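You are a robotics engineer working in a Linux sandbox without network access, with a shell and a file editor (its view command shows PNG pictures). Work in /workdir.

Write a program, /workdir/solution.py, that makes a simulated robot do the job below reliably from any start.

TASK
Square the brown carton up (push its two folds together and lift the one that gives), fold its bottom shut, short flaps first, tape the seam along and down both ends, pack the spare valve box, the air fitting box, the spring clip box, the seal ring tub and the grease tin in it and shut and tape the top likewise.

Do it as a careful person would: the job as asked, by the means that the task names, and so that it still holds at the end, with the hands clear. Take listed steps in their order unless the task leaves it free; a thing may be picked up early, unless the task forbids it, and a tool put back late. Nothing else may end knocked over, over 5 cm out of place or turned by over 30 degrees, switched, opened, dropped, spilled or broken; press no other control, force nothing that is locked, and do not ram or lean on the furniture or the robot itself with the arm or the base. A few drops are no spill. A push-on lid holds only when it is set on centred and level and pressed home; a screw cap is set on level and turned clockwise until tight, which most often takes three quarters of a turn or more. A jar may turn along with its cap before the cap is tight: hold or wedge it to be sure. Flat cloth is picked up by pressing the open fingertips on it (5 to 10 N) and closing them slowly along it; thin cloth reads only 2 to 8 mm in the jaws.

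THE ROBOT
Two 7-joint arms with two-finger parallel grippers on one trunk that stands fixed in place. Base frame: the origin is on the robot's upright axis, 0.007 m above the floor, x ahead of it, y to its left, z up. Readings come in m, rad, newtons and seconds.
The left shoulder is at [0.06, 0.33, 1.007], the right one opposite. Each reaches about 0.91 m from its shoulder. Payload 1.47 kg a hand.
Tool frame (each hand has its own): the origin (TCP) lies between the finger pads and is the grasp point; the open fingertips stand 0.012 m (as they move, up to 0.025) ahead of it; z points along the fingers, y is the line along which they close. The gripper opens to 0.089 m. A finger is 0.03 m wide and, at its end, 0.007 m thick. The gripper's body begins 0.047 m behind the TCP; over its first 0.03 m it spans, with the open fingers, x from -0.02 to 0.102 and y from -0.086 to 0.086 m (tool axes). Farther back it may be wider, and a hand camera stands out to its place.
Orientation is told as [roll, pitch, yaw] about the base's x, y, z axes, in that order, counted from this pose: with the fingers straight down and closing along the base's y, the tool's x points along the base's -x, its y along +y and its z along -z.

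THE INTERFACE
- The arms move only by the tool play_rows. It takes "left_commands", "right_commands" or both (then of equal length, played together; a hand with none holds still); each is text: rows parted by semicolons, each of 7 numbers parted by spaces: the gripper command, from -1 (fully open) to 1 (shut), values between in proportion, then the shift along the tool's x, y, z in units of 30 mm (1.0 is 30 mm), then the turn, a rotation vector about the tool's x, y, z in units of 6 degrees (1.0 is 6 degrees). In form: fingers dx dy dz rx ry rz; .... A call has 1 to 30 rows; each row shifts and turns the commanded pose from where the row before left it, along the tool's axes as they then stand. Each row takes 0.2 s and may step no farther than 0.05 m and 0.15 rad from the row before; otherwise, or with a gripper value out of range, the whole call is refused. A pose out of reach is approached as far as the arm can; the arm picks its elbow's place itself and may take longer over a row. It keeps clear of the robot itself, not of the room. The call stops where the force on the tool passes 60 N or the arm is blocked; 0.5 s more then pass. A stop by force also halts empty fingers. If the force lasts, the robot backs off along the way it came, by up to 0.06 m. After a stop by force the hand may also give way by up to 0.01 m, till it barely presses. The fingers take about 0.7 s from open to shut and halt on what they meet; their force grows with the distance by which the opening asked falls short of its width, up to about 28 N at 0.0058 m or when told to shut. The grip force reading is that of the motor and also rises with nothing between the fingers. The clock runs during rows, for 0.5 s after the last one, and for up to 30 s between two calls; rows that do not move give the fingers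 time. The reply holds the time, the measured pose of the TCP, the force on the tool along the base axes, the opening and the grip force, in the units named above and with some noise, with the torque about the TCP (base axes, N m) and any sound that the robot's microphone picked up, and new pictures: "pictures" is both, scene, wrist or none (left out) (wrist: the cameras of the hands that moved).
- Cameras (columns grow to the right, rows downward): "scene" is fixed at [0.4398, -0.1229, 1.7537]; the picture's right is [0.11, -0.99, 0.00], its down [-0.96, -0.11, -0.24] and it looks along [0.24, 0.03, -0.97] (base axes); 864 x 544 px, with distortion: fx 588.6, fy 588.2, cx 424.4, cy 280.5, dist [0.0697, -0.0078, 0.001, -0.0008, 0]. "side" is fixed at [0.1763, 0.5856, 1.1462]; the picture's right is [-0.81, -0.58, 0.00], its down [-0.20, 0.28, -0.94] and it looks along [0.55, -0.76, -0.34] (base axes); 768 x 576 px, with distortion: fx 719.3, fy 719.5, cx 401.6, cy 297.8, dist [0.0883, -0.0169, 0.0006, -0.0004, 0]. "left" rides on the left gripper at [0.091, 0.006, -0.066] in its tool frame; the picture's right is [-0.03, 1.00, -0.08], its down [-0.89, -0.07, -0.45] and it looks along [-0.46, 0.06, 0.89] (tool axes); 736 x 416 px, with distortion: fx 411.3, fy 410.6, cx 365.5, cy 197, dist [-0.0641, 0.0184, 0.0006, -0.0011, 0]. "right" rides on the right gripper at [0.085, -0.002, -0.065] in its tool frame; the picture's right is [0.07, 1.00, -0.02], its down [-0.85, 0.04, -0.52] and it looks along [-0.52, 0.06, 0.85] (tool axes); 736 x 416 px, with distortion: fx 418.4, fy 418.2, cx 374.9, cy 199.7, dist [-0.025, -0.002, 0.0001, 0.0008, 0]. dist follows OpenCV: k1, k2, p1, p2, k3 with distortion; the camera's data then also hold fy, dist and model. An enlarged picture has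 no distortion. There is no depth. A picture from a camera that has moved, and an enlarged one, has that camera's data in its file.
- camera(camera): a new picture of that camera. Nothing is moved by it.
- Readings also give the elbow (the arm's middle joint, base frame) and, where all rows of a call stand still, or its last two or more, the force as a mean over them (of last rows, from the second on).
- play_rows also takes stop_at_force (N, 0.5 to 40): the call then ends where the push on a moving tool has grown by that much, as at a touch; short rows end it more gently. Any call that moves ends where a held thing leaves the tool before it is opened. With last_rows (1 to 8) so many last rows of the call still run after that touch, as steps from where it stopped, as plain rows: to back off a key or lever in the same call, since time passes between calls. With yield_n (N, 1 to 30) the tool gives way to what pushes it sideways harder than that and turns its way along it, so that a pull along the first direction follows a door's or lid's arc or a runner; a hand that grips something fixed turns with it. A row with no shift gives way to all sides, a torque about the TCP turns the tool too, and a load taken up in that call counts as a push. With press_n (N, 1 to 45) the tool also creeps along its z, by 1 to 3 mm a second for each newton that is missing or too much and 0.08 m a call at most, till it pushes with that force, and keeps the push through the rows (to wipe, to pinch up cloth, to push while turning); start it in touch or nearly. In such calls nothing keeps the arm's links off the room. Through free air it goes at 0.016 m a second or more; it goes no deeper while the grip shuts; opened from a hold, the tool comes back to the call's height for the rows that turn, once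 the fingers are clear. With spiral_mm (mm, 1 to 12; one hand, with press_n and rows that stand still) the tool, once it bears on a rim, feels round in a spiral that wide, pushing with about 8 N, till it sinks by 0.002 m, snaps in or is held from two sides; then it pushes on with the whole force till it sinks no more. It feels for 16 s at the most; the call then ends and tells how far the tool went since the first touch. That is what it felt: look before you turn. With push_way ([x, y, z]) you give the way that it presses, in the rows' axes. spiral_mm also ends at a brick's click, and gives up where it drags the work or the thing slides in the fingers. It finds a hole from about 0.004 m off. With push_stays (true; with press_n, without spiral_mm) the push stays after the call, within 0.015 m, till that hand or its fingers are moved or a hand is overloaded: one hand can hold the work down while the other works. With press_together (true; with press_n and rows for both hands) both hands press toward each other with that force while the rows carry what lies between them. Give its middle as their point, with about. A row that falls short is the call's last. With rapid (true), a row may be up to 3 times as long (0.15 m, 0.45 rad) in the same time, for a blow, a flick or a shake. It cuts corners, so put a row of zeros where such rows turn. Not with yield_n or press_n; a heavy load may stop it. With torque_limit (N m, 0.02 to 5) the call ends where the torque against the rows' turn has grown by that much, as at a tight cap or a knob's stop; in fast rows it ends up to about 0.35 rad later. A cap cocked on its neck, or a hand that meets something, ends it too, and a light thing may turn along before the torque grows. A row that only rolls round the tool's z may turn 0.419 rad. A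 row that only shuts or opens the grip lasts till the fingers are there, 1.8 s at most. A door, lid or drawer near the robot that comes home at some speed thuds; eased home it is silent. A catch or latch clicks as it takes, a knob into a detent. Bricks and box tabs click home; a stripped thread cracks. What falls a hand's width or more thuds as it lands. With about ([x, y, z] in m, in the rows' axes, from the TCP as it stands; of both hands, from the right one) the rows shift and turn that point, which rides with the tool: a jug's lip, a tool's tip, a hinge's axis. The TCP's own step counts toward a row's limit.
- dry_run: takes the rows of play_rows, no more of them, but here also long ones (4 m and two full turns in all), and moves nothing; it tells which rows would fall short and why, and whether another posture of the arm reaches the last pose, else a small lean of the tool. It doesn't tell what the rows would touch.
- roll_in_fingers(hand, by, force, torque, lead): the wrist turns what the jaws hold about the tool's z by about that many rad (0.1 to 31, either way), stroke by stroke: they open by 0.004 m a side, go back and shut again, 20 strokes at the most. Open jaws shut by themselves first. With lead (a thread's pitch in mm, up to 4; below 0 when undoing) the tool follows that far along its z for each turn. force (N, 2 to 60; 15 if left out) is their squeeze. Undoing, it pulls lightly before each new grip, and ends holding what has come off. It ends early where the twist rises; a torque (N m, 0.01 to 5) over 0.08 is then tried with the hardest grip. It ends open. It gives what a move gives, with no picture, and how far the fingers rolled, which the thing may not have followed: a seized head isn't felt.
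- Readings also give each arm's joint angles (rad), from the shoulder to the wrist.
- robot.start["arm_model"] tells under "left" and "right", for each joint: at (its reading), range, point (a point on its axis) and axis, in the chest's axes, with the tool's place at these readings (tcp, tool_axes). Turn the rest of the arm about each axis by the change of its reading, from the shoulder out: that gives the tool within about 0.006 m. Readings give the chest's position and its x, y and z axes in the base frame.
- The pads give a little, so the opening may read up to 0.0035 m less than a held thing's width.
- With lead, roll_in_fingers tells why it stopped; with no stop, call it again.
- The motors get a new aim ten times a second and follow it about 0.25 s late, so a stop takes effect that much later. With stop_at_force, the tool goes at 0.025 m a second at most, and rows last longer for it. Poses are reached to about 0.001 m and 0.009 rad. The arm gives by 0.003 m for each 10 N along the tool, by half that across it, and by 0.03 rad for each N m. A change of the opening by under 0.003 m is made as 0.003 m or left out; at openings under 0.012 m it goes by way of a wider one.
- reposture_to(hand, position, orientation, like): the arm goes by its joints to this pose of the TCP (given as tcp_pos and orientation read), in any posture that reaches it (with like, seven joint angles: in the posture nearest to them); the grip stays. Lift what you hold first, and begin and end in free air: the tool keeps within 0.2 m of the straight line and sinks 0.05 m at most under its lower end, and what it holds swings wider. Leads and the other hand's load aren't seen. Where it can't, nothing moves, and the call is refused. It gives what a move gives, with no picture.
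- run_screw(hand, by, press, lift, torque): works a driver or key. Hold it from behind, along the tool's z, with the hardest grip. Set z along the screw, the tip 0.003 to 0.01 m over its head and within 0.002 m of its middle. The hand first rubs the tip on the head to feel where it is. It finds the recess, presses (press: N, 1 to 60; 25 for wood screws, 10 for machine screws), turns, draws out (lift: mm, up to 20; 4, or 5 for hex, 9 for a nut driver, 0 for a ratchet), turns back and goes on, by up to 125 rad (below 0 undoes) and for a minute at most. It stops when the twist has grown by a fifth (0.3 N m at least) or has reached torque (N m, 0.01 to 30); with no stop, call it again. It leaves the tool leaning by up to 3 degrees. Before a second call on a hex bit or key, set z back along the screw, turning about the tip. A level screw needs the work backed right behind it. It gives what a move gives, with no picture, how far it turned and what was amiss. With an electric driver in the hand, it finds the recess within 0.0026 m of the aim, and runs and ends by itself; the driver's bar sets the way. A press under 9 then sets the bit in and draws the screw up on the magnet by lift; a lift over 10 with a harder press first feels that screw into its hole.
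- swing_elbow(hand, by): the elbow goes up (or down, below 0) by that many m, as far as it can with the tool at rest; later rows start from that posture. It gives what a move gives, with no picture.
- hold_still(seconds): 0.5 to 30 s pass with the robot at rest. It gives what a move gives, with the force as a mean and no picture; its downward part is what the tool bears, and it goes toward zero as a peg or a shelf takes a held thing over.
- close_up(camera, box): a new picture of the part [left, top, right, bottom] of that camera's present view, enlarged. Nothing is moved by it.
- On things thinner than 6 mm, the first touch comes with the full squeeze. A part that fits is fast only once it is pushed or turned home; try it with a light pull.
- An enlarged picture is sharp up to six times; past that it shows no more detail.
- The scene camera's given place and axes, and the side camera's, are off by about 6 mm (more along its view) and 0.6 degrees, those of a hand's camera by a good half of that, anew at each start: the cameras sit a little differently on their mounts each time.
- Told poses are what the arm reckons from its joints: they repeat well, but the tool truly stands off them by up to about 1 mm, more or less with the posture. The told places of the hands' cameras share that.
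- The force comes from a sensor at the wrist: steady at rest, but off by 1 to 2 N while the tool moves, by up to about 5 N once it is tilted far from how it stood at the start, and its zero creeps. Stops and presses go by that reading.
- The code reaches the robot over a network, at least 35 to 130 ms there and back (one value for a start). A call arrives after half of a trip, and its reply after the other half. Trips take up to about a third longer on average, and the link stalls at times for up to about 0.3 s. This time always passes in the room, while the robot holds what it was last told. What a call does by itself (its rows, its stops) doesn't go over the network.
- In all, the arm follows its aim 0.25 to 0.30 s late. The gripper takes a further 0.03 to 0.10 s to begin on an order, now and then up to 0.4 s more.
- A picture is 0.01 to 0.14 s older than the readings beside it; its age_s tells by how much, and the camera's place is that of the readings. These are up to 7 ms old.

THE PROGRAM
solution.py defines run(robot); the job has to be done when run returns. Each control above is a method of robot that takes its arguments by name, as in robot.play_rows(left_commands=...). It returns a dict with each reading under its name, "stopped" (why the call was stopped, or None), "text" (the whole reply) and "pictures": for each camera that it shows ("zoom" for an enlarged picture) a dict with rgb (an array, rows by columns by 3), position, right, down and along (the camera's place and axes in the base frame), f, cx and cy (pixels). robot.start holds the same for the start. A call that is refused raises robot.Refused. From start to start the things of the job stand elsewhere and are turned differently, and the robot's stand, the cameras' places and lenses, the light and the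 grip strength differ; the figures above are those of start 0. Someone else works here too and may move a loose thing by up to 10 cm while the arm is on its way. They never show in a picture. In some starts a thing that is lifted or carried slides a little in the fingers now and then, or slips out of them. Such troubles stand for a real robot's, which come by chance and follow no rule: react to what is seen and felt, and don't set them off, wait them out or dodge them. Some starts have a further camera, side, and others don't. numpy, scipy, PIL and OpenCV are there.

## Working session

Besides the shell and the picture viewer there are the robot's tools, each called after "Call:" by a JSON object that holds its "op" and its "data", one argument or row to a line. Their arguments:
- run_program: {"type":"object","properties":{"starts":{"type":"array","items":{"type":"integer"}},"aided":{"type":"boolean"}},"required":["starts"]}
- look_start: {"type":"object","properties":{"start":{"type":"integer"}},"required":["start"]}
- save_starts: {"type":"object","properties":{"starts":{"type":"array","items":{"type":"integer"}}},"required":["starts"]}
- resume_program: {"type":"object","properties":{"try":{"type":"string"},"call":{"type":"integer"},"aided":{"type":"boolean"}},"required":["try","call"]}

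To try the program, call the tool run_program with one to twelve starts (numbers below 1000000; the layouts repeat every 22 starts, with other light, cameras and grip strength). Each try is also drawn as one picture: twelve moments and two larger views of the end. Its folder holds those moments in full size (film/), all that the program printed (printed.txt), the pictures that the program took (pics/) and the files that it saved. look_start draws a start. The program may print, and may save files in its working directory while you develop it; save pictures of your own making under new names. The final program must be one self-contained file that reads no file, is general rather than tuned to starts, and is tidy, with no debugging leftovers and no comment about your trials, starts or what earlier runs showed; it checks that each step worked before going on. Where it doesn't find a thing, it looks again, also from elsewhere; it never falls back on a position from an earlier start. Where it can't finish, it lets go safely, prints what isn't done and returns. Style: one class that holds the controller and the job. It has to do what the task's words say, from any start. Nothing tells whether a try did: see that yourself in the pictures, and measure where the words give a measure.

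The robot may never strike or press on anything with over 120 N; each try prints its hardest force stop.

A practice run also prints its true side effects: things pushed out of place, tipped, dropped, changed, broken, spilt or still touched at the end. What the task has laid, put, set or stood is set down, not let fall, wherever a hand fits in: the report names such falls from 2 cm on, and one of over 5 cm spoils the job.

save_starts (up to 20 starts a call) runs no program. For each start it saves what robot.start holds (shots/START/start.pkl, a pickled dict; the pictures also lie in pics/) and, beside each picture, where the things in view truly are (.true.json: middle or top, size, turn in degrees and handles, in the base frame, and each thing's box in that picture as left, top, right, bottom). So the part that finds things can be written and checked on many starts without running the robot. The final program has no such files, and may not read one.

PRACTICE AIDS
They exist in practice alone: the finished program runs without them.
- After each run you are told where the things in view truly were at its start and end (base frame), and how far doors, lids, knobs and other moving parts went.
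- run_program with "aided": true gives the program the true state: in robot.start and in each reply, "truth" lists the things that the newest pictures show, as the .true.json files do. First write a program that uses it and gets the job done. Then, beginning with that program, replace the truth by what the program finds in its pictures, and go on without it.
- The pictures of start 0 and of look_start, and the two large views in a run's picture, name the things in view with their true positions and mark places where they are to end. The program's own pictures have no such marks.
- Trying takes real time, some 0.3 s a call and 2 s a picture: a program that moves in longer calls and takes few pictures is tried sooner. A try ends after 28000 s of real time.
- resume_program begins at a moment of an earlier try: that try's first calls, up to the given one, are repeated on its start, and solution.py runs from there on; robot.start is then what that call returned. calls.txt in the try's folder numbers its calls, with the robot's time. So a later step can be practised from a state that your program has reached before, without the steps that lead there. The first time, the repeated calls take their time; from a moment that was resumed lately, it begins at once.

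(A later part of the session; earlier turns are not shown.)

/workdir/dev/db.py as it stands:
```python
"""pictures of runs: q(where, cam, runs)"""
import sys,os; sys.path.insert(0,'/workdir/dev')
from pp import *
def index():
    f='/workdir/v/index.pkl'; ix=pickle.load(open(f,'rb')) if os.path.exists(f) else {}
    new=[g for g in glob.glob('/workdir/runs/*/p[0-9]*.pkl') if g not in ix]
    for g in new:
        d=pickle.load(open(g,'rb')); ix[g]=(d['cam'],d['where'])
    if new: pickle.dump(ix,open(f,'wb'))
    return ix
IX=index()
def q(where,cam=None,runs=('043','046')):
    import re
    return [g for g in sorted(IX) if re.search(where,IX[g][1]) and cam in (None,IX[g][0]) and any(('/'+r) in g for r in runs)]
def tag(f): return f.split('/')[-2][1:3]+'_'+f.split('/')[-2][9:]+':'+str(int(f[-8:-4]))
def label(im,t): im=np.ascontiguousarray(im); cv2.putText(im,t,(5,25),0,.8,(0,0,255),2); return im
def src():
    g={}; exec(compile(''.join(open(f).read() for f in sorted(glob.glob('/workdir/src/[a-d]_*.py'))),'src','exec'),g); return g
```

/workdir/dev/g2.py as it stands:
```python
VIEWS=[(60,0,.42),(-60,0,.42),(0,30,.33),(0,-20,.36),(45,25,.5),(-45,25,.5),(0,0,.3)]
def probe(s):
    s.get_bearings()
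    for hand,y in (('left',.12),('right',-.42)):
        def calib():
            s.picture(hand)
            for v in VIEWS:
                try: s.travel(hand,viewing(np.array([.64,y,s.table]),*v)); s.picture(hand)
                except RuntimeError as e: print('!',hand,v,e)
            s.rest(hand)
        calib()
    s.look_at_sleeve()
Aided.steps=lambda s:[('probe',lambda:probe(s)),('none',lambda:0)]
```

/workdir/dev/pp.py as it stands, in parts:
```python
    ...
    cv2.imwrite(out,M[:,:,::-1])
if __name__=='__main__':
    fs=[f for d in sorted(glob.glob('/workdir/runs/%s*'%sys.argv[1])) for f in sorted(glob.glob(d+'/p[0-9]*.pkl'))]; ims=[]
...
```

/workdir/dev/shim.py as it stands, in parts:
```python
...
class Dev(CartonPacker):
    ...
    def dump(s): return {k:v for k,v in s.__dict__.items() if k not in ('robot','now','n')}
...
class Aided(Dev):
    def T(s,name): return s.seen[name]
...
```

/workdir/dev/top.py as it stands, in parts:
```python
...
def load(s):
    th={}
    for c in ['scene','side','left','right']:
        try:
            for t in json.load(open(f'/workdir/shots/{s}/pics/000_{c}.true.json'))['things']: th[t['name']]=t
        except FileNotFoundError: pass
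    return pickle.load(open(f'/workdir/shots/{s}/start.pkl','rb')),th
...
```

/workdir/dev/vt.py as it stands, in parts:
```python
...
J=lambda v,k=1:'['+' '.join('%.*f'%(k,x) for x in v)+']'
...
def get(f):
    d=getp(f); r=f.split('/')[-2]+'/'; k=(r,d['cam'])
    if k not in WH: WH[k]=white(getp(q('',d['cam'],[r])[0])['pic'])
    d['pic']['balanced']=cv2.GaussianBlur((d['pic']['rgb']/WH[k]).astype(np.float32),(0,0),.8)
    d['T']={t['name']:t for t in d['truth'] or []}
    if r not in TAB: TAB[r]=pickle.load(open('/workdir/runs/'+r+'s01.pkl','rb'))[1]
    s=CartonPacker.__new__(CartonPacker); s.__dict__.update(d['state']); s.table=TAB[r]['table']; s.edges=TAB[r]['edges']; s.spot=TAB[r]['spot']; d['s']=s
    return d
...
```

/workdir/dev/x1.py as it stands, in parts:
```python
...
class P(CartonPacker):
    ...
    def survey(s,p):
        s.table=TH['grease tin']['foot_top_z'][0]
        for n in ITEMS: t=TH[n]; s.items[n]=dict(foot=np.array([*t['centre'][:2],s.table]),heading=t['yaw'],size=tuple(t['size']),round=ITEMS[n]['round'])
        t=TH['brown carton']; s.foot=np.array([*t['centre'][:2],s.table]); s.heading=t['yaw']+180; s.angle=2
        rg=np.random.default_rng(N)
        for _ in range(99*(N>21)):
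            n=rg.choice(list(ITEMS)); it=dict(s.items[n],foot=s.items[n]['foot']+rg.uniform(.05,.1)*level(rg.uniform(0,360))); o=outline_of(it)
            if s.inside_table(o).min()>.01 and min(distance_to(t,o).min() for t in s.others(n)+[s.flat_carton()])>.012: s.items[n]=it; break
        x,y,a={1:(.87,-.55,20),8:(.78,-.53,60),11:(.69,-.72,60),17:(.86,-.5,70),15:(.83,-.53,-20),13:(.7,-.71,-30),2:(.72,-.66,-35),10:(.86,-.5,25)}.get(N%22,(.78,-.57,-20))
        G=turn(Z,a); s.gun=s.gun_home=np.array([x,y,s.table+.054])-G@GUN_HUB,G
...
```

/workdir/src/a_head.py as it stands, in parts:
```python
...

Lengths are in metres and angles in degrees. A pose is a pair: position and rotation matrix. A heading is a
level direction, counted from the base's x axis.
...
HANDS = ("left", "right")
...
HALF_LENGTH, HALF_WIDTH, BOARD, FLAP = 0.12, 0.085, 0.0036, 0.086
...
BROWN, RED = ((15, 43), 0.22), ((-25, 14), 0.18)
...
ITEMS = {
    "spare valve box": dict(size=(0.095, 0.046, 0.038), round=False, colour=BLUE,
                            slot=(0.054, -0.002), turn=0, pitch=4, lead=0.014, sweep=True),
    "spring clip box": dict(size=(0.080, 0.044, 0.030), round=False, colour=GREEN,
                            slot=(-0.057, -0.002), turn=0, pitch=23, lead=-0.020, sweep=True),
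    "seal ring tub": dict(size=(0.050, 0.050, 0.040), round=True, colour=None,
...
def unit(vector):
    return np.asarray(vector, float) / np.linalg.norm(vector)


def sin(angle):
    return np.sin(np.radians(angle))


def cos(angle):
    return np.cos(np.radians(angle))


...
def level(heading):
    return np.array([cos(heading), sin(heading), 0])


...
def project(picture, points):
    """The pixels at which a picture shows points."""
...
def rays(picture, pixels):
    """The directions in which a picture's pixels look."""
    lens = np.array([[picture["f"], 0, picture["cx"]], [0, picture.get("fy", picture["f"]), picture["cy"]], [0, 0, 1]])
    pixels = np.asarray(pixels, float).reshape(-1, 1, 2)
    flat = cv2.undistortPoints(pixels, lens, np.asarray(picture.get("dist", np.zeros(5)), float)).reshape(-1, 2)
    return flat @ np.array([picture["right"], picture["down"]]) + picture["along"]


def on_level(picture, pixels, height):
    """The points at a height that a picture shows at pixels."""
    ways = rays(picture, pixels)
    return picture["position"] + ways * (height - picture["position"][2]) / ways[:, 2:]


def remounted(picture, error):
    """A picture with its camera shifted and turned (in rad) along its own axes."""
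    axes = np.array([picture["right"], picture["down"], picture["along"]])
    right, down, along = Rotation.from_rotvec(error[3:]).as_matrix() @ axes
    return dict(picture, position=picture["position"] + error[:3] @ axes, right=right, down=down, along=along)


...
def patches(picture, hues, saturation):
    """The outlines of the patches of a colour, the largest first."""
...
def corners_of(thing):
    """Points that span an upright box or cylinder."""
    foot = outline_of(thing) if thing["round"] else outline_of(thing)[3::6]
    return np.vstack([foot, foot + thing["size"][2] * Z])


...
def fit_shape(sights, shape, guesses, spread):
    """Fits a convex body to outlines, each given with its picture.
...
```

Call:
{"op": "run_program", "data": {
  "starts": [4,6,10,12,15,16,18,20,21,13],
  "aided": true
}}

```text
start 4: the program ran to its end; ended at 73 s after 44 calls; force stops 0; side effects: none; picture: runs/047_start4/film.png
truly, at the start (base frame, m): brown carton middle [0.672, -0.18, 0.763], turned -98.0 degrees; spare valve box middle [0.539, 0.059, 0.782], turned 22.0 degrees; brown carton inside top [0.628, -0.173, 0.85], turned -98.0 degrees; air fitting box middle [0.645, 0.209, 0.78], turned 169.0 degrees; spring clip box middle [0.764, 0.231, 0.778], turned 3.0 degrees; seal ring tub middle [0.82, 0.09, 0.78], turned 109.0 degrees; grease tin middle [0.827, 0.014, 0.777], turned -101.0 degrees; brown carton front bottom flap middle [0.579, -0.166, 0.763], turned to 0.0 degrees (shut 90.0, open 0.0); brown carton left bottom flap middle [0.588, -0.132, 0.77], turned to 0.0 degrees (shut 90.0, open 0.0); brown carton back bottom flap middle [0.555, -0.335, 0.773], turned to 0.0 degrees (shut 90.0, open 0.0); brown carton right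 bottom flap middle [0.554, -0.37, 0.766], turned to -0.0 degrees (shut 90.0, open 0.0)
truly, at the end (base frame, m): brown carton middle [0.672, -0.18, 0.763], turned -98.0 degrees; spare valve box middle [0.539, 0.059, 0.782], turned 22.0 degrees; brown carton inside top [0.628, -0.173, 0.85], turned -98.0 degrees; air fitting box middle [0.645, 0.209, 0.78], turned 169.0 degrees; spring clip box middle [0.764, 0.231, 0.778], turned 3.0 degrees; seal ring tub middle [0.82, 0.09, 0.78], turned 109.0 degrees; grease tin middle [0.827, 0.014, 0.777], turned -101.0 degrees
truly, parts that move: brown carton front bottom flap turns from 90 (shut) to 0 (open) degrees: 0 at the start, 0 to 0 on the way, 0 at the end; brown carton left bottom flap turns from 90 (shut) to 0 (open) degrees: 0 at the start, 0 to 0 on the way, 0 at the end; brown carton back bottom flap turns from 90 (shut) to 0 (open) degrees: 0 at the start, 0 to 0 on the way, 0 at the end; brown carton right bottom flap turns from 90 (shut) to 0 (open) degrees: -0 at the start, -0 to -0 on the way, -0 at the end; brown carton left wall turns from 90 (shut) to 0 (open) degrees: 2 at the start, 2 to 2 on the way, 2 at the end; brown carton left top flap turns from 90 (shut) to 0 (open) degrees: 0 at the start, 0 to 0 on the way, 0 at the end; brown carton front top flap turns from 90 (shut) to 0 (open) degrees: 0 at the start, 0 to 0 on the way, 0 at the end; brown carton right wall turns from 90 (shut) to 0 (open) degrees: 2 at the start, 2 to 2 on the way, 2 at the end

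start 6: the program ran to its end; ended at 74 s after 44 calls; force stops 0; side effects: none; picture: runs/047_start6/film.png
truly, at the start (base frame, m): brown carton middle [0.625, -0.194, 0.76], turned -90.0 degrees; spare valve box middle [0.842, 0.072, 0.777], turned 94.0 degrees; brown carton inside top [0.58, -0.194, 0.846], turned -90.0 degrees; air fitting box middle [0.707, 0.04, 0.775], turned -87.0 degrees; spring clip box middle [0.549, 0.004, 0.773], turned -69.0 degrees; seal ring tub middle [0.748, 0.195, 0.777], turned -81.0 degrees; grease tin middle [0.588, 0.253, 0.774], turned -77.0 degrees; brown carton left bottom flap middle [0.535, -0.16, 0.767], turned to 0.0 degrees (shut 90.0, open 0.0); brown carton front bottom flap middle [0.531, -0.195, 0.76], turned to 0.0 degrees (shut 90.0, open 0.0); brown carton back bottom flap middle [0.532, -0.365, 0.769], turned to 0.0 degrees (shut 90.0, open 0.0); brown carton left wall middle [0.625, -0.159, 0.767], turned to 2.0 degrees (shut 90.0, open 0.0); brown carton right bottom flap middle [0.536, -0.4, 0.763], turned to -0.0 degrees (shut 90.0, open 0.0); brown carton back wall middle [0.626, -0.364, 0.769], turned to 178.0 degrees (shut 90.0, open 0.0); brown carton right wall middle [0.626, -0.399, 0.763], turned to 2.0 degrees (shut 90.0, open 0.0); brown carton left top flap middle [0.715, -0.158, 0.767], turned to 0.0 degrees (shut 90.0, open 0.0); brown carton front top flap middle [0.719, -0.193, 0.76], turned to 0.0 degrees (shut 90.0, open 0.0)
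truly, at the end (base frame, m): brown carton middle [0.625, -0.194, 0.76], turned -90.0 degrees; spare valve box middle [0.842, 0.072, 0.777], turned 94.0 degrees; brown carton inside top [0.58, -0.194, 0.846], turned -90.0 degrees; air fitting box middle [0.707, 0.04, 0.775], turned -87.0 degrees; spring clip box middle [0.549, 0.004, 0.773], turned -69.0 degrees; seal ring tub middle [0.748, 0.195, 0.777], turned -81.0 degrees; grease tin middle [0.588, 0.253, 0.774], turned -77.0 degrees
truly, parts that move: brown carton left bottom flap turns from 90 (shut) to 0 (open) degrees: 0 at the start, 0 to 0 on the way, 0 at the end; brown carton front bottom flap turns from 90 (shut) to 0 (open) degrees: 0 at the start, 0 to 0 on the way, 0 at the end; brown carton back bottom flap turns from 90 (shut) to 0 (open) degrees: 0 at the start, 0 to 0 on the way, 0 at the end; brown carton left wall turns from 90 (shut) to 0 (open) degrees: 2 at the start, 2 to 2 on the way, 2 at the end; brown carton right bottom flap turns from 90 (shut) to 0 (open) degrees: -0 at the start, -0 to -0 on the way, -0 at the end; brown carton back wall turns from 90 (shut) to 0 (open) degrees: 178 at the start, 178 to 178 on the way, 178 at the end; brown carton right wall turns from 90 (shut) to 0 (open) degrees: 2 at the start, 2 to 2 on the way, 2 at the end; brown carton left top flap turns from 90 (shut) to 0 (open) degrees: 0 at the start, 0 to 0 on the way, 0 at the end

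start 10: the program ran to its end; ended at 77 s after 44 calls; force stops 0; side effects: none; picture: runs/047_start10/film.png
truly, at the start (base frame, m): brown carton middle [0.678, -0.21, 0.764], turned -88.0 degrees; spare valve box middle [0.81, 0.168, 0.783], turned 152.0 degrees; brown carton inside top [0.633, -0.211, 0.851], turned -88.0 degrees; air fitting box middle [0.624, 0.164, 0.781], turned 35.0 degrees; spring clip box middle [0.648, -0.023, 0.779], turned 57.0 degrees; seal ring tub middle [0.779, 0.014, 0.783], turned 77.0 degrees; grease tin middle [0.701, 0.076, 0.778], turned 1.0 degrees; brown carton front bottom flap middle [0.584, -0.213, 0.764], turned to 0.0 degrees (shut 90.0, open 0.0); brown carton left bottom flap middle [0.587, -0.178, 0.771], turned to 0.0 degrees (shut 90.0, open 0.0); brown carton back bottom flap middle [0.59, -0.383, 0.774], turned to 0.0 degrees (shut 90.0, open 0.0); brown carton right bottom flap middle [0.595, -0.418, 0.767], turned to -0.0 degrees (shut 90.0, open 0.0); brown carton left wall middle [0.676, -0.175, 0.771], turned to 2.0 degrees (shut 90.0, open 0.0); brown carton back wall middle [0.684, -0.379, 0.774], turned to 178.0 degrees (shut 90.0, open 0.0)
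truly, at the end (base frame, m): brown carton middle [0.678, -0.21, 0.764], turned -88.0 degrees; spare valve box middle [0.81, 0.168, 0.783], turned 152.0 degrees; brown carton inside top [0.633, -0.211, 0.851], turned -88.0 degrees; air fitting box middle [0.624, 0.164, 0.781], turned 35.0 degrees; spring clip box middle [0.648, -0.023, 0.779], turned 57.0 degrees; seal ring tub middle [0.779, 0.014, 0.783], turned 77.0 degrees; grease tin middle [0.701, 0.076, 0.778], turned 1.0 degrees
truly, parts that move: brown carton front bottom flap turns from 90 (shut) to 0 (open) degrees: 0 at the start, 0 to 0 on the way, 0 at the end; brown carton left bottom flap turns from 90 (shut) to 0 (open) degrees: 0 at the start, 0 to 0 on the way, 0 at the end; brown carton back bottom flap turns from 90 (shut) to 0 (open) degrees: 0 at the start, 0 to 0 on the way, 0 at the end; brown carton right bottom flap turns from 90 (shut) to 0 (open) degrees: -0 at the start, -0 to -0 on the way, -0 at the end; brown carton left wall turns from 90 (shut) to 0 (open) degrees: 2 at the start, 2 to 2 on the way, 2 at the end; brown carton back wall turns from 90 (shut) to 0 (open) degrees: 178 at the start, 178 to 178 on the way, 178 at the end; brown carton left top flap turns from 90 (shut) to 0 (open) degrees: 0 at the start, 0 to 0 on the way, 0 at the end; brown carton front top flap turns from 90 (shut) to 0 (open) degrees: 0 at the start, 0 to 0 on the way, 0 at the end

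start 12: the program ran to its end; ended at 72 s after 44 calls; force stops 0; side effects: none; picture: runs/047_start12/film.png
truly, at the start (base frame, m): brown carton middle [0.61, -0.209, 0.767], turned -71.0 degrees; spare valve box middle [0.7, 0.228, 0.785], turned 88.0 degrees; brown carton inside top [0.567, -0.224, 0.854], turned -71.0 degrees; air fitting box middle [0.608, 0.255, 0.783], turned -54.0 degrees; spring clip box middle [0.739, 0.089, 0.781], turned -70.0 degrees; seal ring tub middle [0.602, 0.034, 0.785], turned -11.0 degrees; grease tin middle [0.558, 0.116, 0.782], turned 151.0 degrees; brown carton left bottom flap middle [0.513, -0.206, 0.774], turned to 0.0 degrees (shut 90.0, open 0.0); brown carton front bottom flap middle [0.521, -0.24, 0.767], turned to 0.0 degrees (shut 90.0, open 0.0); brown carton left wall middle [0.598, -0.176, 0.774], turned to 2.0 degrees (shut 90.0, open 0.0); brown carton back bottom flap middle [0.578, -0.4, 0.777], turned to 0.0 degrees (shut 90.0, open 0.0); brown carton right bottom flap middle [0.593, -0.432, 0.77], turned to -0.0 degrees (shut 90.0, open 0.0); brown carton back wall middle [0.666, -0.369, 0.777], turned to 178.0 degrees (shut 90.0, open 0.0); brown carton left top flap middle [0.683, -0.146, 0.774], turned to 0.0 degrees (shut 90.0, open 0.0); brown carton front top flap middle [0.698, -0.178, 0.767], turned to 0.0 degrees (shut 90.0, open 0.0)
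truly, at the end (base frame, m): brown carton middle [0.61, -0.209, 0.767], turned -71.0 degrees; spare valve box middle [0.7, 0.228, 0.785], turned 88.0 degrees; brown carton inside top [0.567, -0.224, 0.854], turned -71.0 degrees; air fitting box middle [0.608, 0.255, 0.783], turned -54.0 degrees; spring clip box middle [0.739, 0.089, 0.781], turned -70.0 degrees; seal ring tub middle [0.602, 0.034, 0.785], turned -11.0 degrees; grease tin middle [0.558, 0.116, 0.782], turned 151.0 degrees
truly, parts that move: brown carton left bottom flap turns from 90 (shut) to 0 (open) degrees: 0 at the start, 0 to 0 on the way, 0 at the end; brown carton front bottom flap turns from 90 (shut) to 0 (open) degrees: 0 at the start, 0 to 0 on the way, 0 at the end; brown carton left wall turns from 90 (shut) to 0 (open) degrees: 2 at the start, 2 to 2 on the way, 2 at the end; brown carton back bottom flap turns from 90 (shut) to 0 (open) degrees: 0 at the start, 0 to 0 on the way, 0 at the end; brown carton right bottom flap turns from 90 (shut) to 0 (open) degrees: -0 at the start, -0 to -0 on the way, -0 at the end; brown carton back wall turns from 90 (shut) to 0 (open) degrees: 178 at the start, 178 to 178 on the way, 178 at the end; brown carton left top flap turns from 90 (shut) to 0 (open) degrees: 0 at the start, 0 to 0 on the way, 0 at the end; brown carton front top flap turns from 90 (shut) to 0 (open) degrees: 0 at the start, 0 to 0 on the way, 0 at the end

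start 15: the program ran to its end; ended at 76 s after 46 calls; force stops 0; side effects: none; picture: runs/047_start15/film.png
truly, at the start (base frame, m): brown carton middle [0.695, -0.15, 0.766], turned -95.0 degrees; spare valve box middle [0.619, 0.266, 0.783], turned -74.0 degrees; brown carton inside top [0.65, -0.146, 0.852], turned -95.0 degrees; air fitting box middle [0.541, 0.183, 0.781], turned 19.0 degrees; spring clip box middle [0.651, 0.119, 0.779], turned -48.0 degrees; seal ring tub middle [0.549, 0.089, 0.784], turned 90.0 degrees; grease tin middle [0.818, 0.246, 0.78], turned 179.0 degrees; brown carton front bottom flap middle [0.601, -0.142, 0.766], turned to -0.0 degrees (shut 90.0, open 0.0); brown carton left bottom flap middle [0.608, -0.107, 0.773], turned to 0.0 degrees (shut 90.0, open 0.0); brown carton back bottom flap middle [0.587, -0.311, 0.775], turned to 0.0 degrees (shut 90.0, open 0.0); brown carton right bottom flap middle [0.588, -0.346, 0.769], turned to -0.0 degrees (shut 90.0, open 0.0); brown carton left wall middle [0.698, -0.115, 0.773], turned to 2.0 degrees (shut 90.0, open 0.0); brown carton back wall middle [0.68, -0.319, 0.775], turned to 178.0 degrees (shut 90.0, open 0.0); brown carton right wall middle [0.677, -0.354, 0.769], turned to 2.0 degrees (shut 90.0, open 0.0); brown carton left top flap middle [0.787, -0.122, 0.773], turned to 0.0 degrees (shut 90.0, open 0.0); brown carton front top flap middle [0.788, -0.158, 0.766], turned to -0.0 degrees (shut 90.0, open 0.0)
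truly, at the end (base frame, m): brown carton middle [0.695, -0.15, 0.766], turned -95.0 degrees; spare valve box middle [0.619, 0.266, 0.783], turned -74.0 degrees; brown carton inside top [0.65, -0.146, 0.852], turned -95.0 degrees; air fitting box middle [0.541, 0.183, 0.781], turned 19.0 degrees; spring clip box middle [0.651, 0.119, 0.779], turned -48.0 degrees; seal ring tub middle [0.549, 0.089, 0.784], turned 90.0 degrees; grease tin middle [0.818, 0.246, 0.78], turned 179.0 degrees
truly, parts that move: brown carton front bottom flap turns from 90 (shut) to 0 (open) degrees: -0 at the start, -0 to -0 on the way, -0 at the end; brown carton left bottom flap turns from 90 (shut) to 0 (open) degrees: 0 at the start, 0 to 0 on the way, 0 at the end; brown carton back bottom flap turns from 90 (shut) to 0 (open) degrees: 0 at the start, 0 to 0 on the way, 0 at the end; brown carton right bottom flap turns from 90 (shut) to 0 (open) degrees: -0 at the start, -0 to -0 on the way, -0 at the end; brown carton left wall turns from 90 (shut) to 0 (open) degrees: 2 at the start, 2 to 2 on the way, 2 at the end; brown carton back wall turns from 90 (shut) to 0 (open) degrees: 178 at the start, 178 to 178 on the way, 178 at the end; brown carton right wall turns from 90 (shut) to 0 (open) degrees: 2 at the start, 2 to 2 on the way, 2 at the end; brown carton left top flap turns from 90 (shut) to 0 (open) degrees: 0 at the start, 0 to 0 on the way, 0 at the end

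start 16: the program ran to its end; ended at 73 s after 44 calls; force stops 0; side effects: none; picture: runs/047_start16/film.png
truly, at the start (base frame, m): brown carton middle [0.65, -0.215, 0.768], turned -99.0 degrees; spare valve box middle [0.695, -0.022, 0.784], turned -60.0 degrees; brown carton inside top [0.606, -0.208, 0.855], turned -99.0 degrees; air fitting box middle [0.644, 0.098, 0.782], turned -106.0 degrees; spring clip box middle [0.57, -0.013, 0.781], turned -172.0 degrees; seal ring tub middle [0.802, -0.025, 0.787], turned -97.0 degrees; grease tin middle [0.829, 0.146, 0.784], turned -102.0 degrees; brown carton front bottom flap middle [0.558, -0.2, 0.768], turned to 0.0 degrees (shut 90.0, open 0.0); brown carton back bottom flap middle [0.53, -0.368, 0.778], turned to 0.0 degrees (shut 90.0, open 0.0); brown carton left bottom flap middle [0.567, -0.166, 0.775], turned to 0.0 degrees (shut 90.0, open 0.0); brown carton right bottom flap middle [0.528, -0.403, 0.771], turned to -0.0 degrees (shut 90.0, open 0.0); brown carton back wall middle [0.622, -0.383, 0.778], turned to 178.0 degrees (shut 90.0, open 0.0); brown carton left wall middle [0.656, -0.181, 0.775], turned to 2.0 degrees (shut 90.0, open 0.0); brown carton front top flap middle [0.743, -0.231, 0.768], turned to 0.0 degrees (shut 90.0, open 0.0); brown carton left top flap middle [0.745, -0.195, 0.775], turned to 0.0 degrees (shut 90.0, open 0.0); brown carton back top flap middle [0.715, -0.398, 0.778], turned to 0.0 degrees (shut 90.0, open 0.0)
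truly, at the end (base frame, m): brown carton middle [0.65, -0.215, 0.768], turned -99.0 degrees; spare valve box middle [0.695, -0.022, 0.784], turned -60.0 degrees; brown carton inside top [0.606, -0.208, 0.855], turned -99.0 degrees; air fitting box middle [0.644, 0.098, 0.782], turned -106.0 degrees; spring clip box middle [0.57, -0.013, 0.781], turned -172.0 degrees; seal ring tub middle [0.802, -0.025, 0.787], turned -97.0 degrees; grease tin middle [0.829, 0.146, 0.784], turned -102.0 degrees
truly, parts that move: brown carton front bottom flap turns from 90 (shut) to 0 (open) degrees: 0 at the start, 0 to 0 on the way, 0 at the end; brown carton back bottom flap turns from 90 (shut) to 0 (open) degrees: 0 at the start, 0 to 0 on the way, 0 at the end; brown carton left bottom flap turns from 90 (shut) to 0 (open) degrees: 0 at the start, 0 to 0 on the way, 0 at the end; brown carton right bottom flap turns from 90 (shut) to 0 (open) degrees: -0 at the start, -0 to -0 on the way, -0 at the end; brown carton back wall turns from 90 (shut) to 0 (open) degrees: 178 at the start, 178 to 178 on the way, 178 at the end; brown carton left wall turns from 90 (shut) to 0 (open) degrees: 2 at the start, 2 to 2 on the way, 2 at the end; brown carton front top flap turns from 90 (shut) to 0 (open) degrees: 0 at the start, 0 to 0 on the way, 0 at the end; brown carton left top flap turns from 90 (shut) to 0 (open) degrees: 0 at the start, 0 to 0 on the way, 0 at the end

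start 18: the program ran to its end; ended at 78 s after 44 calls; force stops 0; side effects: none; picture: runs/047_start18/film.png
truly, at the start (base frame, m): brown carton middle [0.652, -0.19, 0.768], turned -106.0 degrees; spare valve box middle [0.539, 0.107, 0.786], turned -127.0 degrees; brown carton inside top [0.609, -0.177, 0.855], turned -106.0 degrees; air fitting box middle [0.623, 0.179, 0.784], turned -42.0 degrees; spring clip box middle [0.688, 0.011, 0.782], turned -163.0 degrees; seal ring tub middle [0.759, 0.164, 0.787], turned 33.0 degrees; grease tin middle [0.661, 0.091, 0.782], turned -179.0 degrees; brown carton back bottom flap middle [0.514, -0.326, 0.778], turned to 0.0 degrees (shut 90.0, open 0.0); brown carton right bottom flap middle [0.507, -0.361, 0.771], turned to -0.0 degrees (shut 90.0, open 0.0); brown carton back wall middle [0.604, -0.353, 0.778], turned to 178.0 degrees (shut 90.0, open 0.0); brown carton front bottom flap middle [0.562, -0.163, 0.768], turned to 0.0 degrees (shut 90.0, open 0.0); brown carton back top flap middle [0.694, -0.379, 0.778], turned to 0.0 degrees (shut 90.0, open 0.0); brown carton left bottom flap middle [0.575, -0.131, 0.775], turned to 0.0 degrees (shut 90.0, open 0.0); brown carton left wall middle [0.661, -0.156, 0.775], turned to 2.0 degrees (shut 90.0, open 0.0); brown carton front top flap middle [0.742, -0.216, 0.768], turned to 0.0 degrees (shut 90.0, open 0.0); brown carton left top flap middle [0.748, -0.181, 0.775], turned to 0.0 degrees (shut 90.0, open 0.0)
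truly, at the end (base frame, m): brown carton middle [0.652, -0.19, 0.768], turned -106.0 degrees; spare valve box middle [0.539, 0.107, 0.786], turned -127.0 degrees; brown carton inside top [0.609, -0.177, 0.855], turned -106.0 degrees; air fitting box middle [0.623, 0.179, 0.784], turned -42.0 degrees; spring clip box middle [0.688, 0.011, 0.782], turned -163.0 degrees; seal ring tub middle [0.759, 0.164, 0.787], turned 33.0 degrees; grease tin middle [0.661, 0.091, 0.782], turned -179.0 degrees
truly, parts that move: brown carton back bottom flap turns from 90 (shut) to 0 (open) degrees: 0 at the start, 0 to 0 on the way, 0 at the end; brown carton right bottom flap turns from 90 (shut) to 0 (open) degrees: -0 at the start, -0 to -0 on the way, -0 at the end; brown carton back wall turns from 90 (shut) to 0 (open) degrees: 178 at the start, 178 to 178 on the way, 178 at the end; brown carton front bottom flap turns from 90 (shut) to 0 (open) degrees: 0 at the start, 0 to 0 on the way, 0 at the end; brown carton back top flap turns from 90 (shut) to 0 (open) degrees: 0 at the start, 0 to 0 on the way, 0 at the end; brown carton left bottom flap turns from 90 (shut) to 0 (open) degrees: 0 at the start, 0 to 0 on the way, 0 at the end; brown carton left wall turns from 90 (shut) to 0 (open) degrees: 2 at the start, 2 to 2 on the way, 2 at the end; brown carton front top flap turns from 90 (shut) to 0 (open) degrees: 0 at the start, 0 to 0 on the way, 0 at the end

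start 20: the program ran to its end; ended at 76 s after 44 calls; force stops 0; side effects: none; picture: runs/047_start20/film.png
truly, at the start (base frame, m): brown carton middle [0.661, -0.097, 0.752], turned -77.0 degrees; spare valve box middle [0.495, 0.186, 0.768], turned 83.0 degrees; brown carton inside top [0.618, -0.107, 0.839], turned -77.0 degrees; air fitting box middle [0.606, 0.253, 0.766], turned 95.0 degrees; spring clip box middle [0.829, 0.031, 0.764], turned -156.0 degrees; seal ring tub middle [0.801, 0.139, 0.771], turned 74.0 degrees; grease tin middle [0.59, 0.105, 0.767], turned 146.0 degrees; brown carton left bottom flap middle [0.565, -0.083, 0.759], turned to 0.0 degrees (shut 90.0, open 0.0); brown carton front bottom flap middle [0.57, -0.118, 0.752], turned to -0.0 degrees (shut 90.0, open 0.0); brown carton back bottom flap middle [0.609, -0.283, 0.762], turned to 0.0 degrees (shut 90.0, open 0.0); brown carton left wall middle [0.653, -0.062, 0.759], turned to 2.0 degrees (shut 90.0, open 0.0); brown carton right bottom flap middle [0.621, -0.317, 0.755], turned to -0.0 degrees (shut 90.0, open 0.0); brown carton back wall middle [0.7, -0.262, 0.762], turned to 178.0 degrees (shut 90.0, open 0.0); brown carton right wall middle [0.708, -0.296, 0.755], turned to 2.0 degrees (shut 90.0, open 0.0); brown carton left top flap middle [0.74, -0.042, 0.759], turned to 0.0 degrees (shut 90.0, open 0.0); brown carton front top flap middle [0.752, -0.075, 0.752], turned to -0.0 degrees (shut 90.0, open 0.0)
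truly, at the end (base frame, m): brown carton middle [0.661, -0.097, 0.752], turned -77.0 degrees; spare valve box middle [0.495, 0.186, 0.768], turned 83.0 degrees; brown carton inside top [0.618, -0.107, 0.839], turned -77.0 degrees; air fitting box middle [0.606, 0.253, 0.766], turned 95.0 degrees; spring clip box middle [0.829, 0.031, 0.764], turned -156.0 degrees; seal ring tub middle [0.801, 0.139, 0.771], turned 74.0 degrees; grease tin middle [0.59, 0.105, 0.767], turned 146.0 degrees
truly, parts that move: brown carton left bottom flap turns from 90 (shut) to 0 (open) degrees: 0 at the start, 0 to 0 on the way, 0 at the end; brown carton front bottom flap turns from 90 (shut) to 0 (open) degrees: -0 at the start, -0 to -0 on the way, -0 at the end; brown carton back bottom flap turns from 90 (shut) to 0 (open) degrees: 0 at the start, 0 to 0 on the way, 0 at the end; brown carton left wall turns from 90 (shut) to 0 (open) degrees: 2 at the start, 2 to 2 on the way, 2 at the end; brown carton right bottom flap turns from 90 (shut) to 0 (open) degrees: -0 at the start, -0 to -0 on the way, -0 at the end; brown carton back wall turns from 90 (shut) to 0 (open) degrees: 178 at the start, 178 to 178 on the way, 178 at the end; brown carton right wall turns from 90 (shut) to 0 (open) degrees: 2 at the start, 2 to 2 on the way, 2 at the end; brown carton left top flap turns from 90 (shut) to 0 (open) degrees: 0 at the start, 0 to 0 on the way, 0 at the end

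start 21: the program ran to its end; ended at 73 s after 44 calls; force stops 0; side effects: none; picture: runs/047_start21/film.png
truly, at the start (base frame, m): brown carton middle [0.648, -0.148, 0.768], turned -73.0 degrees; spare valve box middle [0.602, 0.223, 0.784], turned -33.0 degrees; brown carton inside top [0.606, -0.161, 0.855], turned -73.0 degrees; air fitting box middle [0.606, 0.088, 0.782], turned -83.0 degrees; spring clip box middle [0.729, 0.058, 0.78], turned 135.0 degrees; seal ring tub middle [0.723, 0.229, 0.787], turned 143.0 degrees; grease tin middle [0.773, 0.165, 0.783], turned -178.0 degrees; brown carton left bottom flap middle [0.552, -0.141, 0.775], turned to 0.0 degrees (shut 90.0, open 0.0); brown carton front bottom flap middle [0.559, -0.175, 0.768], turned to 0.0 degrees (shut 90.0, open 0.0); brown carton left wall middle [0.638, -0.115, 0.775], turned to 2.0 degrees (shut 90.0, open 0.0); brown carton back bottom flap middle [0.607, -0.338, 0.778], turned to 0.0 degrees (shut 90.0, open 0.0); brown carton right bottom flap middle [0.621, -0.371, 0.771], turned to -0.0 degrees (shut 90.0, open 0.0); brown carton back wall middle [0.697, -0.311, 0.778], turned to 178.0 degrees (shut 90.0, open 0.0); brown carton left top flap middle [0.725, -0.089, 0.775], turned to 0.0 degrees (shut 90.0, open 0.0); brown carton front top flap middle [0.738, -0.122, 0.768], turned to 0.0 degrees (shut 90.0, open 0.0); brown carton right wall middle [0.707, -0.345, 0.771], turned to 2.0 degrees (shut 90.0, open 0.0)
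truly, at the end (base frame, m): brown carton middle [0.648, -0.148, 0.768], turned -73.0 degrees; spare valve box middle [0.602, 0.223, 0.784], turned -33.0 degrees; brown carton inside top [0.606, -0.161, 0.855], turned -73.0 degrees; air fitting box middle [0.606, 0.088, 0.782], turned -83.0 degrees; spring clip box middle [0.729, 0.058, 0.78], turned 135.0 degrees; seal ring tub middle [0.723, 0.229, 0.787], turned 143.0 degrees; grease tin middle [0.773, 0.165, 0.783], turned -178.0 degrees
truly, parts that move: brown carton left bottom flap turns from 90 (shut) to 0 (open) degrees: 0 at the start, 0 to 0 on the way, 0 at the end; brown carton front bottom flap turns from 90 (shut) to 0 (open) degrees: 0 at the start, 0 to 0 on the way, 0 at the end; brown carton left wall turns from 90 (shut) to 0 (open) degrees: 2 at the start, 2 to 2 on the way, 2 at the end; brown carton back bottom flap turns from 90 (shut) to 0 (open) degrees: 0 at the start, 0 to 0 on the way, 0 at the end; brown carton right bottom flap turns from 90 (shut) to 0 (open) degrees: -0 at the start, -0 to -0 on the way, -0 at the end; brown carton back wall turns from 90 (shut) to 0 (open) degrees: 178 at the start, 178 to 178 on the way, 178 at the end; brown carton left top flap turns from 90 (shut) to 0 (open) degrees: 0 at the start, 0 to 0 on the way, 0 at the end; brown carton front top flap turns from 90 (shut) to 0 (open) degrees: 0 at the start, 0 to 0 on the way, 0 at the end

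start 13: the program ran to its end; ended at 74 s after 46 calls; force stops 0; side effects: none; picture: runs/047_start13/film.png
truly, at the start (base frame, m): brown carton middle [0.645, -0.269, 0.762], turned -89.0 degrees; spare valve box middle [0.644, -0.073, 0.779], turned -14.0 degrees; brown carton inside top [0.6, -0.27, 0.849], turned -89.0 degrees; air fitting box middle [0.718, 0.164, 0.777], turned -171.0 degrees; spring clip box middle [0.594, 0.036, 0.775], turned -144.0 degrees; seal ring tub middle [0.539, -0.107, 0.781], turned -43.0 degrees; grease tin middle [0.712, 0.035, 0.777], turned 114.0 degrees; brown carton back bottom flap middle [0.555, -0.441, 0.772], turned to 0.0 degrees (shut 90.0, open 0.0); brown carton front bottom flap middle [0.551, -0.271, 0.762], turned to 0.0 degrees (shut 90.0, open 0.0); brown carton left bottom flap middle [0.554, -0.236, 0.769], turned to 0.0 degrees (shut 90.0, open 0.0); brown carton right bottom flap middle [0.56, -0.476, 0.765], turned to -0.0 degrees (shut 90.0, open 0.0); brown carton back wall middle [0.649, -0.439, 0.772], turned to 178.0 degrees (shut 90.0, open 0.0); brown carton left wall middle [0.644, -0.234, 0.769], turned to 2.0 degrees (shut 90.0, open 0.0); brown carton right wall middle [0.65, -0.474, 0.765], turned to 2.0 degrees (shut 90.0, open 0.0); brown carton back top flap middle [0.743, -0.436, 0.772], turned to 0.0 degrees (shut 90.0, open 0.0); brown carton front top flap middle [0.739, -0.266, 0.762], turned to 0.0 degrees (shut 90.0, open 0.0)
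truly, at the end (base frame, m): brown carton middle [0.645, -0.269, 0.762], turned -89.0 degrees; spare valve box middle [0.644, -0.073, 0.779], turned -14.0 degrees; brown carton inside top [0.6, -0.27, 0.849], turned -89.0 degrees; air fitting box middle [0.718, 0.164, 0.777], turned -171.0 degrees; spring clip box middle [0.594, 0.036, 0.775], turned -144.0 degrees; seal ring tub middle [0.539, -0.107, 0.781], turned -43.0 degrees; grease tin middle [0.712, 0.035, 0.777], turned 114.0 degrees
truly, parts that move: brown carton back bottom flap turns from 90 (shut) to 0 (open) degrees: 0 at the start, 0 to 0 on the way, 0 at the end; brown carton front bottom flap turns from 90 (shut) to 0 (open) degrees: 0 at the start, 0 to 0 on the way, 0 at the end; brown carton left bottom flap turns from 90 (shut) to 0 (open) degrees: 0 at the start, 0 to 0 on the way, 0 at the end; brown carton right bottom flap turns from 90 (shut) to 0 (open) degrees: -0 at the start, -0 to -0 on the way, -0 at the end; brown carton back wall turns from 90 (shut) to 0 (open) degrees: 178 at the start, 178 to 178 on the way, 178 at the end; brown carton left wall turns from 90 (shut) to 0 (open) degrees: 2 at the start, 2 to 2 on the way, 2 at the end; brown carton right wall turns from 90 (shut) to 0 (open) degrees: 2 at the start, 2 to 2 on the way, 2 at the end; brown carton back top flap turns from 90 (shut) to 0 (open) degrees: 0 at the start, 0 to 0 on the way, 0 at the end
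```

```bash
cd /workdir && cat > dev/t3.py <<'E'
from vt import *
def sleeve(s,x,y,heading,angle,a=.1362,dl=-.0018):
    foot=np.array([x,y,s.table]); u,v=level(heading),level(heading-90); up=2*HALF_WIDTH*(sin(angle)*Z-cos(angle)*u)
    return np.array([foot+e*(HALF_LENGTH+BOARD*sin(angle)+dl)*u+w*a*v+top*(up+BOARD*Z)+BOARD*Z for e in (1,-1) for w in (1,-1) for top in (0,1)])
def matches(pics):
    sift=cv2.SIFT_create(contrastThreshold=0.015)
    F=[sift.detectAndCompute(cv2.cvtColor(p['rgb'],cv2.COLOR_RGB2GRAY),None) for p in pics]; M={}
    for a,b in itertools.combinations(range(len(pics)),2):
        m=[x for x,y in cv2.BFMatcher().knnMatch(F[a][1],F[b][1],2) if x.distance<.75*y.distance]
        if m: M[a,b]=np.array([F[a][0][x.queryIdx].pt for x in m]),np.array([F[b][0][x.trainIdx].pt for x in m])
    return M
SP=np.array([.0035]*3+[.006]*3)
def solve(pics,M,use,w=.3,off=0,nu=0):
    M={k:v for k,v in M.items() if k[0] in use and k[1] in use}
    def gaps(e):
        P={i:remounted(pics[i],e[:6]+(e[6+6*k:12+6*k] if nu else 0)) for k,i in enumerate(use)}; o=[]
        for (a,b),(u,v) in M.items():
            d=unit(P[a]['position']-P[b]['position']); ra,rb=rays(P[a],u+off),rays(P[b],v+off); ca,cb=np.cross(ra,d),np.cross(rb,d)
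            o.append(400*(ca*rb).sum(1)/np.sqrt((ca**2+cb**2).sum(1)))
        return np.concatenate(o)
    sp=np.concatenate([SP]+[SP*nu]*(len(use) if nu else 0)); e=0*sp
    for sl in (6,2,.7):
        def f(e): g=gaps(e); return np.append(g/np.hypot(sl,g),w*e/sp)
        e=least_squares(f,e,x_scale=sp).x
    g=gaps(e); return e[:6],(abs(g)<1.5).sum(),np.median(abs(g[abs(g)<1.5]))
if __name__=='__main__':
    D={}
    for r in sorted({f.split('/')[-2] for f in q('calib',None,['047'])}):
        for h in HANDS:
            ds=[get(f) for f in q('calib',h,[r+'/'])]; pics=[d['pic'] for d in ds]; M=matches(pics); s=ds[0]['s']; T=ds[0]['T']
            e,n,m=solve(pics,M,range(8),off=-.25)
            # observed ray to a known point in each view
            obs=[]
            for d in ds+([get(f) for f in q('sleeve',h,[r+'/'])]):
                p=d['pic']
                if h=='right':
                    t=T['brown carton']; g=[*t['centre'][:2],t['yaw']+180]; pp=remounted(p,e)
                    x,ql=fit_shape([(pp,np.vstack(patches(p,*BROWN)))],lambda *a:sleeve(s,*a,2),[g],[.02,.02,10]); z=s.table+.01
                    if ql>.7: obs.append((p,project(pp,np.array([*x[:2],z])),np.array([*g[:2],z])))
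                else:
                    for nm in ('spare valve box','grease tin','spring clip box'):
                        t=T[nm]; g=[*t['centre'][:2],t['yaw']]; pp=remounted(p,e); o=patches(p,*ITEMS[nm]['colour']); z=t['foot_top_z'][1]
                        if not o: continue
                        x,ql=fit_shape([(pp,np.vstack(o))],lambda x,y,a:corners_of(dict(foot=np.array([x,y,t['foot_top_z'][0]]),heading=a,size=t['size'],round=ITEMS[nm]['round'])),[g],[.02,.02,10])
                        if ql>.85: obs.append((p,project(pp,np.array([*x[:2],z])),np.array([*g[:2],z])))
            strip=lambda p:{k:v for k,v in p.items() if k not in('rgb','balanced')}
            obs=[(strip(p),u,P) for p,u,P in obs]; D[r,h]=([strip(p) for p in pics],M,obs)
            er=lambda e:np.array([on_level(remounted(p,e),u,P[2])[0]-P for p,u,P in obs])[:,:2]*1e3
            print(r[9:],h,n,'%.2f'%m,J(e[:3]*1e3),J(np.degrees(e[3:]),2),'raw',J(er(0*e).mean(0)),'cal',J(er(e).mean(0)),'sd',J(er(e).std(0)),len(obs))
    pickle.dump(D,open('/workdir/v/cal.pkl','wb'))
E
cd dev && time python3 t3.py
```

```text
10 left 865 0.29 [-1.3 3.3 2.2] [0.06 0.14 -0.15] raw [4.1 -1.3] cal [0.2 0.9] sd [0.6 0.4] 22
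10 right 1689 0.25 [0.5 -0.7 6.7] [-0.15 0.14 0.25] raw [-1.2 1.4] cal [-0.5 0.6] sd [0.3 1.2] 5
12 left 1057 0.33 [-0.4 0.6 0.3] [-0.28 -0.00 0.40] raw [-2.3 -0.7] cal [-0.8 -0.2] sd [0.5 0.6] 12
12 right 1944 0.18 [0.5 -0.1 -5.3] [0.15 0.06 -0.19] raw [0.3 0.1] cal [-1.1 1.6] sd [0.4 1.0] 3
13 left 957 0.21 [1.7 -2.3 1.5] [0.58 -0.37 -0.19] raw [3.5 4.2] cal [0.8 1.3] sd [0.6 0.4] 18
13 right 2017 0.19 [5.1 0.6 -0.7] [0.06 -0.31 0.27] raw [3.8 6.7] cal [1.1 0.4] sd [0.7 1.1] 7
15 left 1061 0.31 [2.4 3.3 -0.5] [0.51 -0.19 0.31] raw [6.5 3.0] cal [-0.1 0.7] sd [0.7 0.9] 18
15 right 2559 0.19 [-3.1 -1.8 8.7] [0.00 -0.24 -0.12] raw [-1.1 3.1] cal [-0.8 1.0] sd [0.8 0.6] 2
16 left 1330 0.26 [-2.0 -2.7 -6.5] [0.19 0.04 0.10] raw [-1.0 0.4] cal [1.2 0.2] sd [0.7 0.2] 13
16 right 1492 0.22 [2.1 3.6 3.3] [0.39 -0.04 -0.44] raw [6.2 5.0] cal [0.8 0.9] sd [0.5 0.5] 5
18 left 1548 0.25 [0.4 2.6 1.4] [-0.20 -0.27 -0.46] raw [0.7 2.7] cal [-0.8 1.1] sd [0.7 0.4] 18
18 right 1887 0.15 [-3.1 -0.2 -2.0] [-0.18 -0.35 0.24] raw [-1.1 2.1] cal [0.3 3.0] sd [0.3 0.6] 3
20 left 1243 0.21 [-2.7 -0.6 8.4] [0.13 0.04 -0.46] raw [0.7 -3.6] cal [-0.1 -0.2] sd [0.6 0.5] 16
20 right 1258 0.22 [0.6 -0.2 7.9] [-0.06 -0.57 0.07] raw [-3.7 10.3] cal [-2.2 0.3] sd [0.7 1.0] 3
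21 left 968 0.21 [-1.0 -1.0 -0.7] [-0.00 0.10 -0.46] raw [1.0 -0.9] cal [1.9 0.1] sd [1.3 1.1] 18
21 right 2171 0.30 [0.1 0.6 2.9] [0.11 -0.31 -0.03] raw [1.0 3.2] cal [0.3 -2.1] sd [0.9 1.4] 3
4 left 1435 0.20 [0.5 -1.1 2.0] [0.06 0.05 -0.21] raw [0.2 -0.3] cal [0.6 -0.2] sd [0.6 0.3] 12
4 right 2416 0.22 [0.3 -0.0 -4.7] [0.11 -0.05 0.41] raw [0.9 0.4] cal [-0.9 0.8] sd [0.8 0.8] 4
6 left 1586 0.22 [-3.4 0.7 -3.1] [-0.15 0.11 0.18] raw [-0.6 -3.5] cal [0.6 -0.4] sd [0.5 0.4] 16
6 right 1805 0.19 [0.6 0.7 2.0] [0.13 -0.30 -0.33] raw [0.2 4.5] cal [-0.1 -0.3] sd [0.2 0.1] 3
real	0m49.291s
user	1m4.250s
sys	0m1.901s
```

```bash
cd /workdir/dev && cat > t4.py <<'E'
from t3 import *
D=pickle.load(open('/workdir/v/cal.pkl','rb'))
def ev(use,**k):
    E=[];Zs=[];N=[];ms=[]
    for key,(pics,M,obs) in D.items():
        e,n,m=solve(pics,M,use,**k); ms.append(m)
        if key not in REF: REF[key]=e
        E.append(np.array([on_level(remounted(p,e),u,P[2])[0]-P for p,u,P in obs])[:,:2].mean(0)*1e3); Zs.append((e-REF[key])[2]*1e3); N.append(n)
    E=np.array(E); print(list(use),k,'mean',J(E.mean(0)),'rms %.2f max %.1f'%(np.sqrt((E**2).mean()),abs(E).max()),'dz %.1f'%np.std(Zs),min(N),'%.3f'%np.mean(ms))
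REF={}
ev(range(8),off=-.25); ev(range(8),off=.25); ev(range(8),off=0)
for u in ([0,1,2,3,4],[0,1,2,3],[0,5,6,4],[0,5,6,4,7],[0,1,2,7],[0,1,6,4,3],[0,1,2,4,5,6]): ev(u)
ev([0,1,2,3,4],w=1); ev([0,1,2,3,4],nu=.1);ev([0,1,2,3,4],nu=.1,w=1)
E
time python3 t4.py
```

```text
[0, 1, 2, 3, 4, 5, 6, 7] {'off': -0.25} mean [0.0 0.5] rms 1.02 max 3.0 dz 0.0 865 0.229
[0, 1, 2, 3, 4, 5, 6, 7] {'off': 0.25} mean [0.5 1.0] rms 1.29 max 4.0 dz 0.6 864 0.232
[0, 1, 2, 3, 4, 5, 6, 7] {'off': 0} mean [0.3 0.7] rms 1.13 max 3.5 dz 0.6 863 0.232
[0, 1, 2, 3, 4] {} mean [0.1 0.6] rms 1.48 max 4.3 dz 3.4 311 0.206
[0, 1, 2, 3] {} mean [0.2 0.3] rms 1.53 max 3.5 dz 3.7 179 0.206
[0, 5, 6, 4] {} mean [0.4 0.9] rms 1.24 max 3.8 dz 1.7 142 0.200
[0, 5, 6, 4, 7] {} mean [0.4 0.9] rms 1.23 max 3.1 dz 1.2 257 0.204
[0, 1, 2, 7] {} mean [0.3 0.4] rms 2.74 max 9.8 dz 9.2 246 0.187
[0, 1, 6, 4, 3] {} mean [0.1 0.8] rms 1.13 max 4.3 dz 1.4 246 0.218
[0, 1, 2, 4, 5, 6] {} mean [0.3 0.7] rms 1.18 max 4.2 dz 1.5 498 0.221
[0, 1, 2, 3, 4] {'w': 1} mean [0.2 0.6] rms 1.41 max 4.1 dz 3.2 311 0.203
[0, 1, 2, 3, 4] {'nu': 0.1} mean [0.3 0.8] rms 1.06 max 3.3 dz 1.7 316 0.139
[0, 1, 2, 3, 4] {'nu': 0.1, 'w': 1} mean [0.3 0.9] rms 1.15 max 3.2 dz 2.1 315 0.139
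real	2m7.968s
user	3m37.322s
sys	0m0.232s
```

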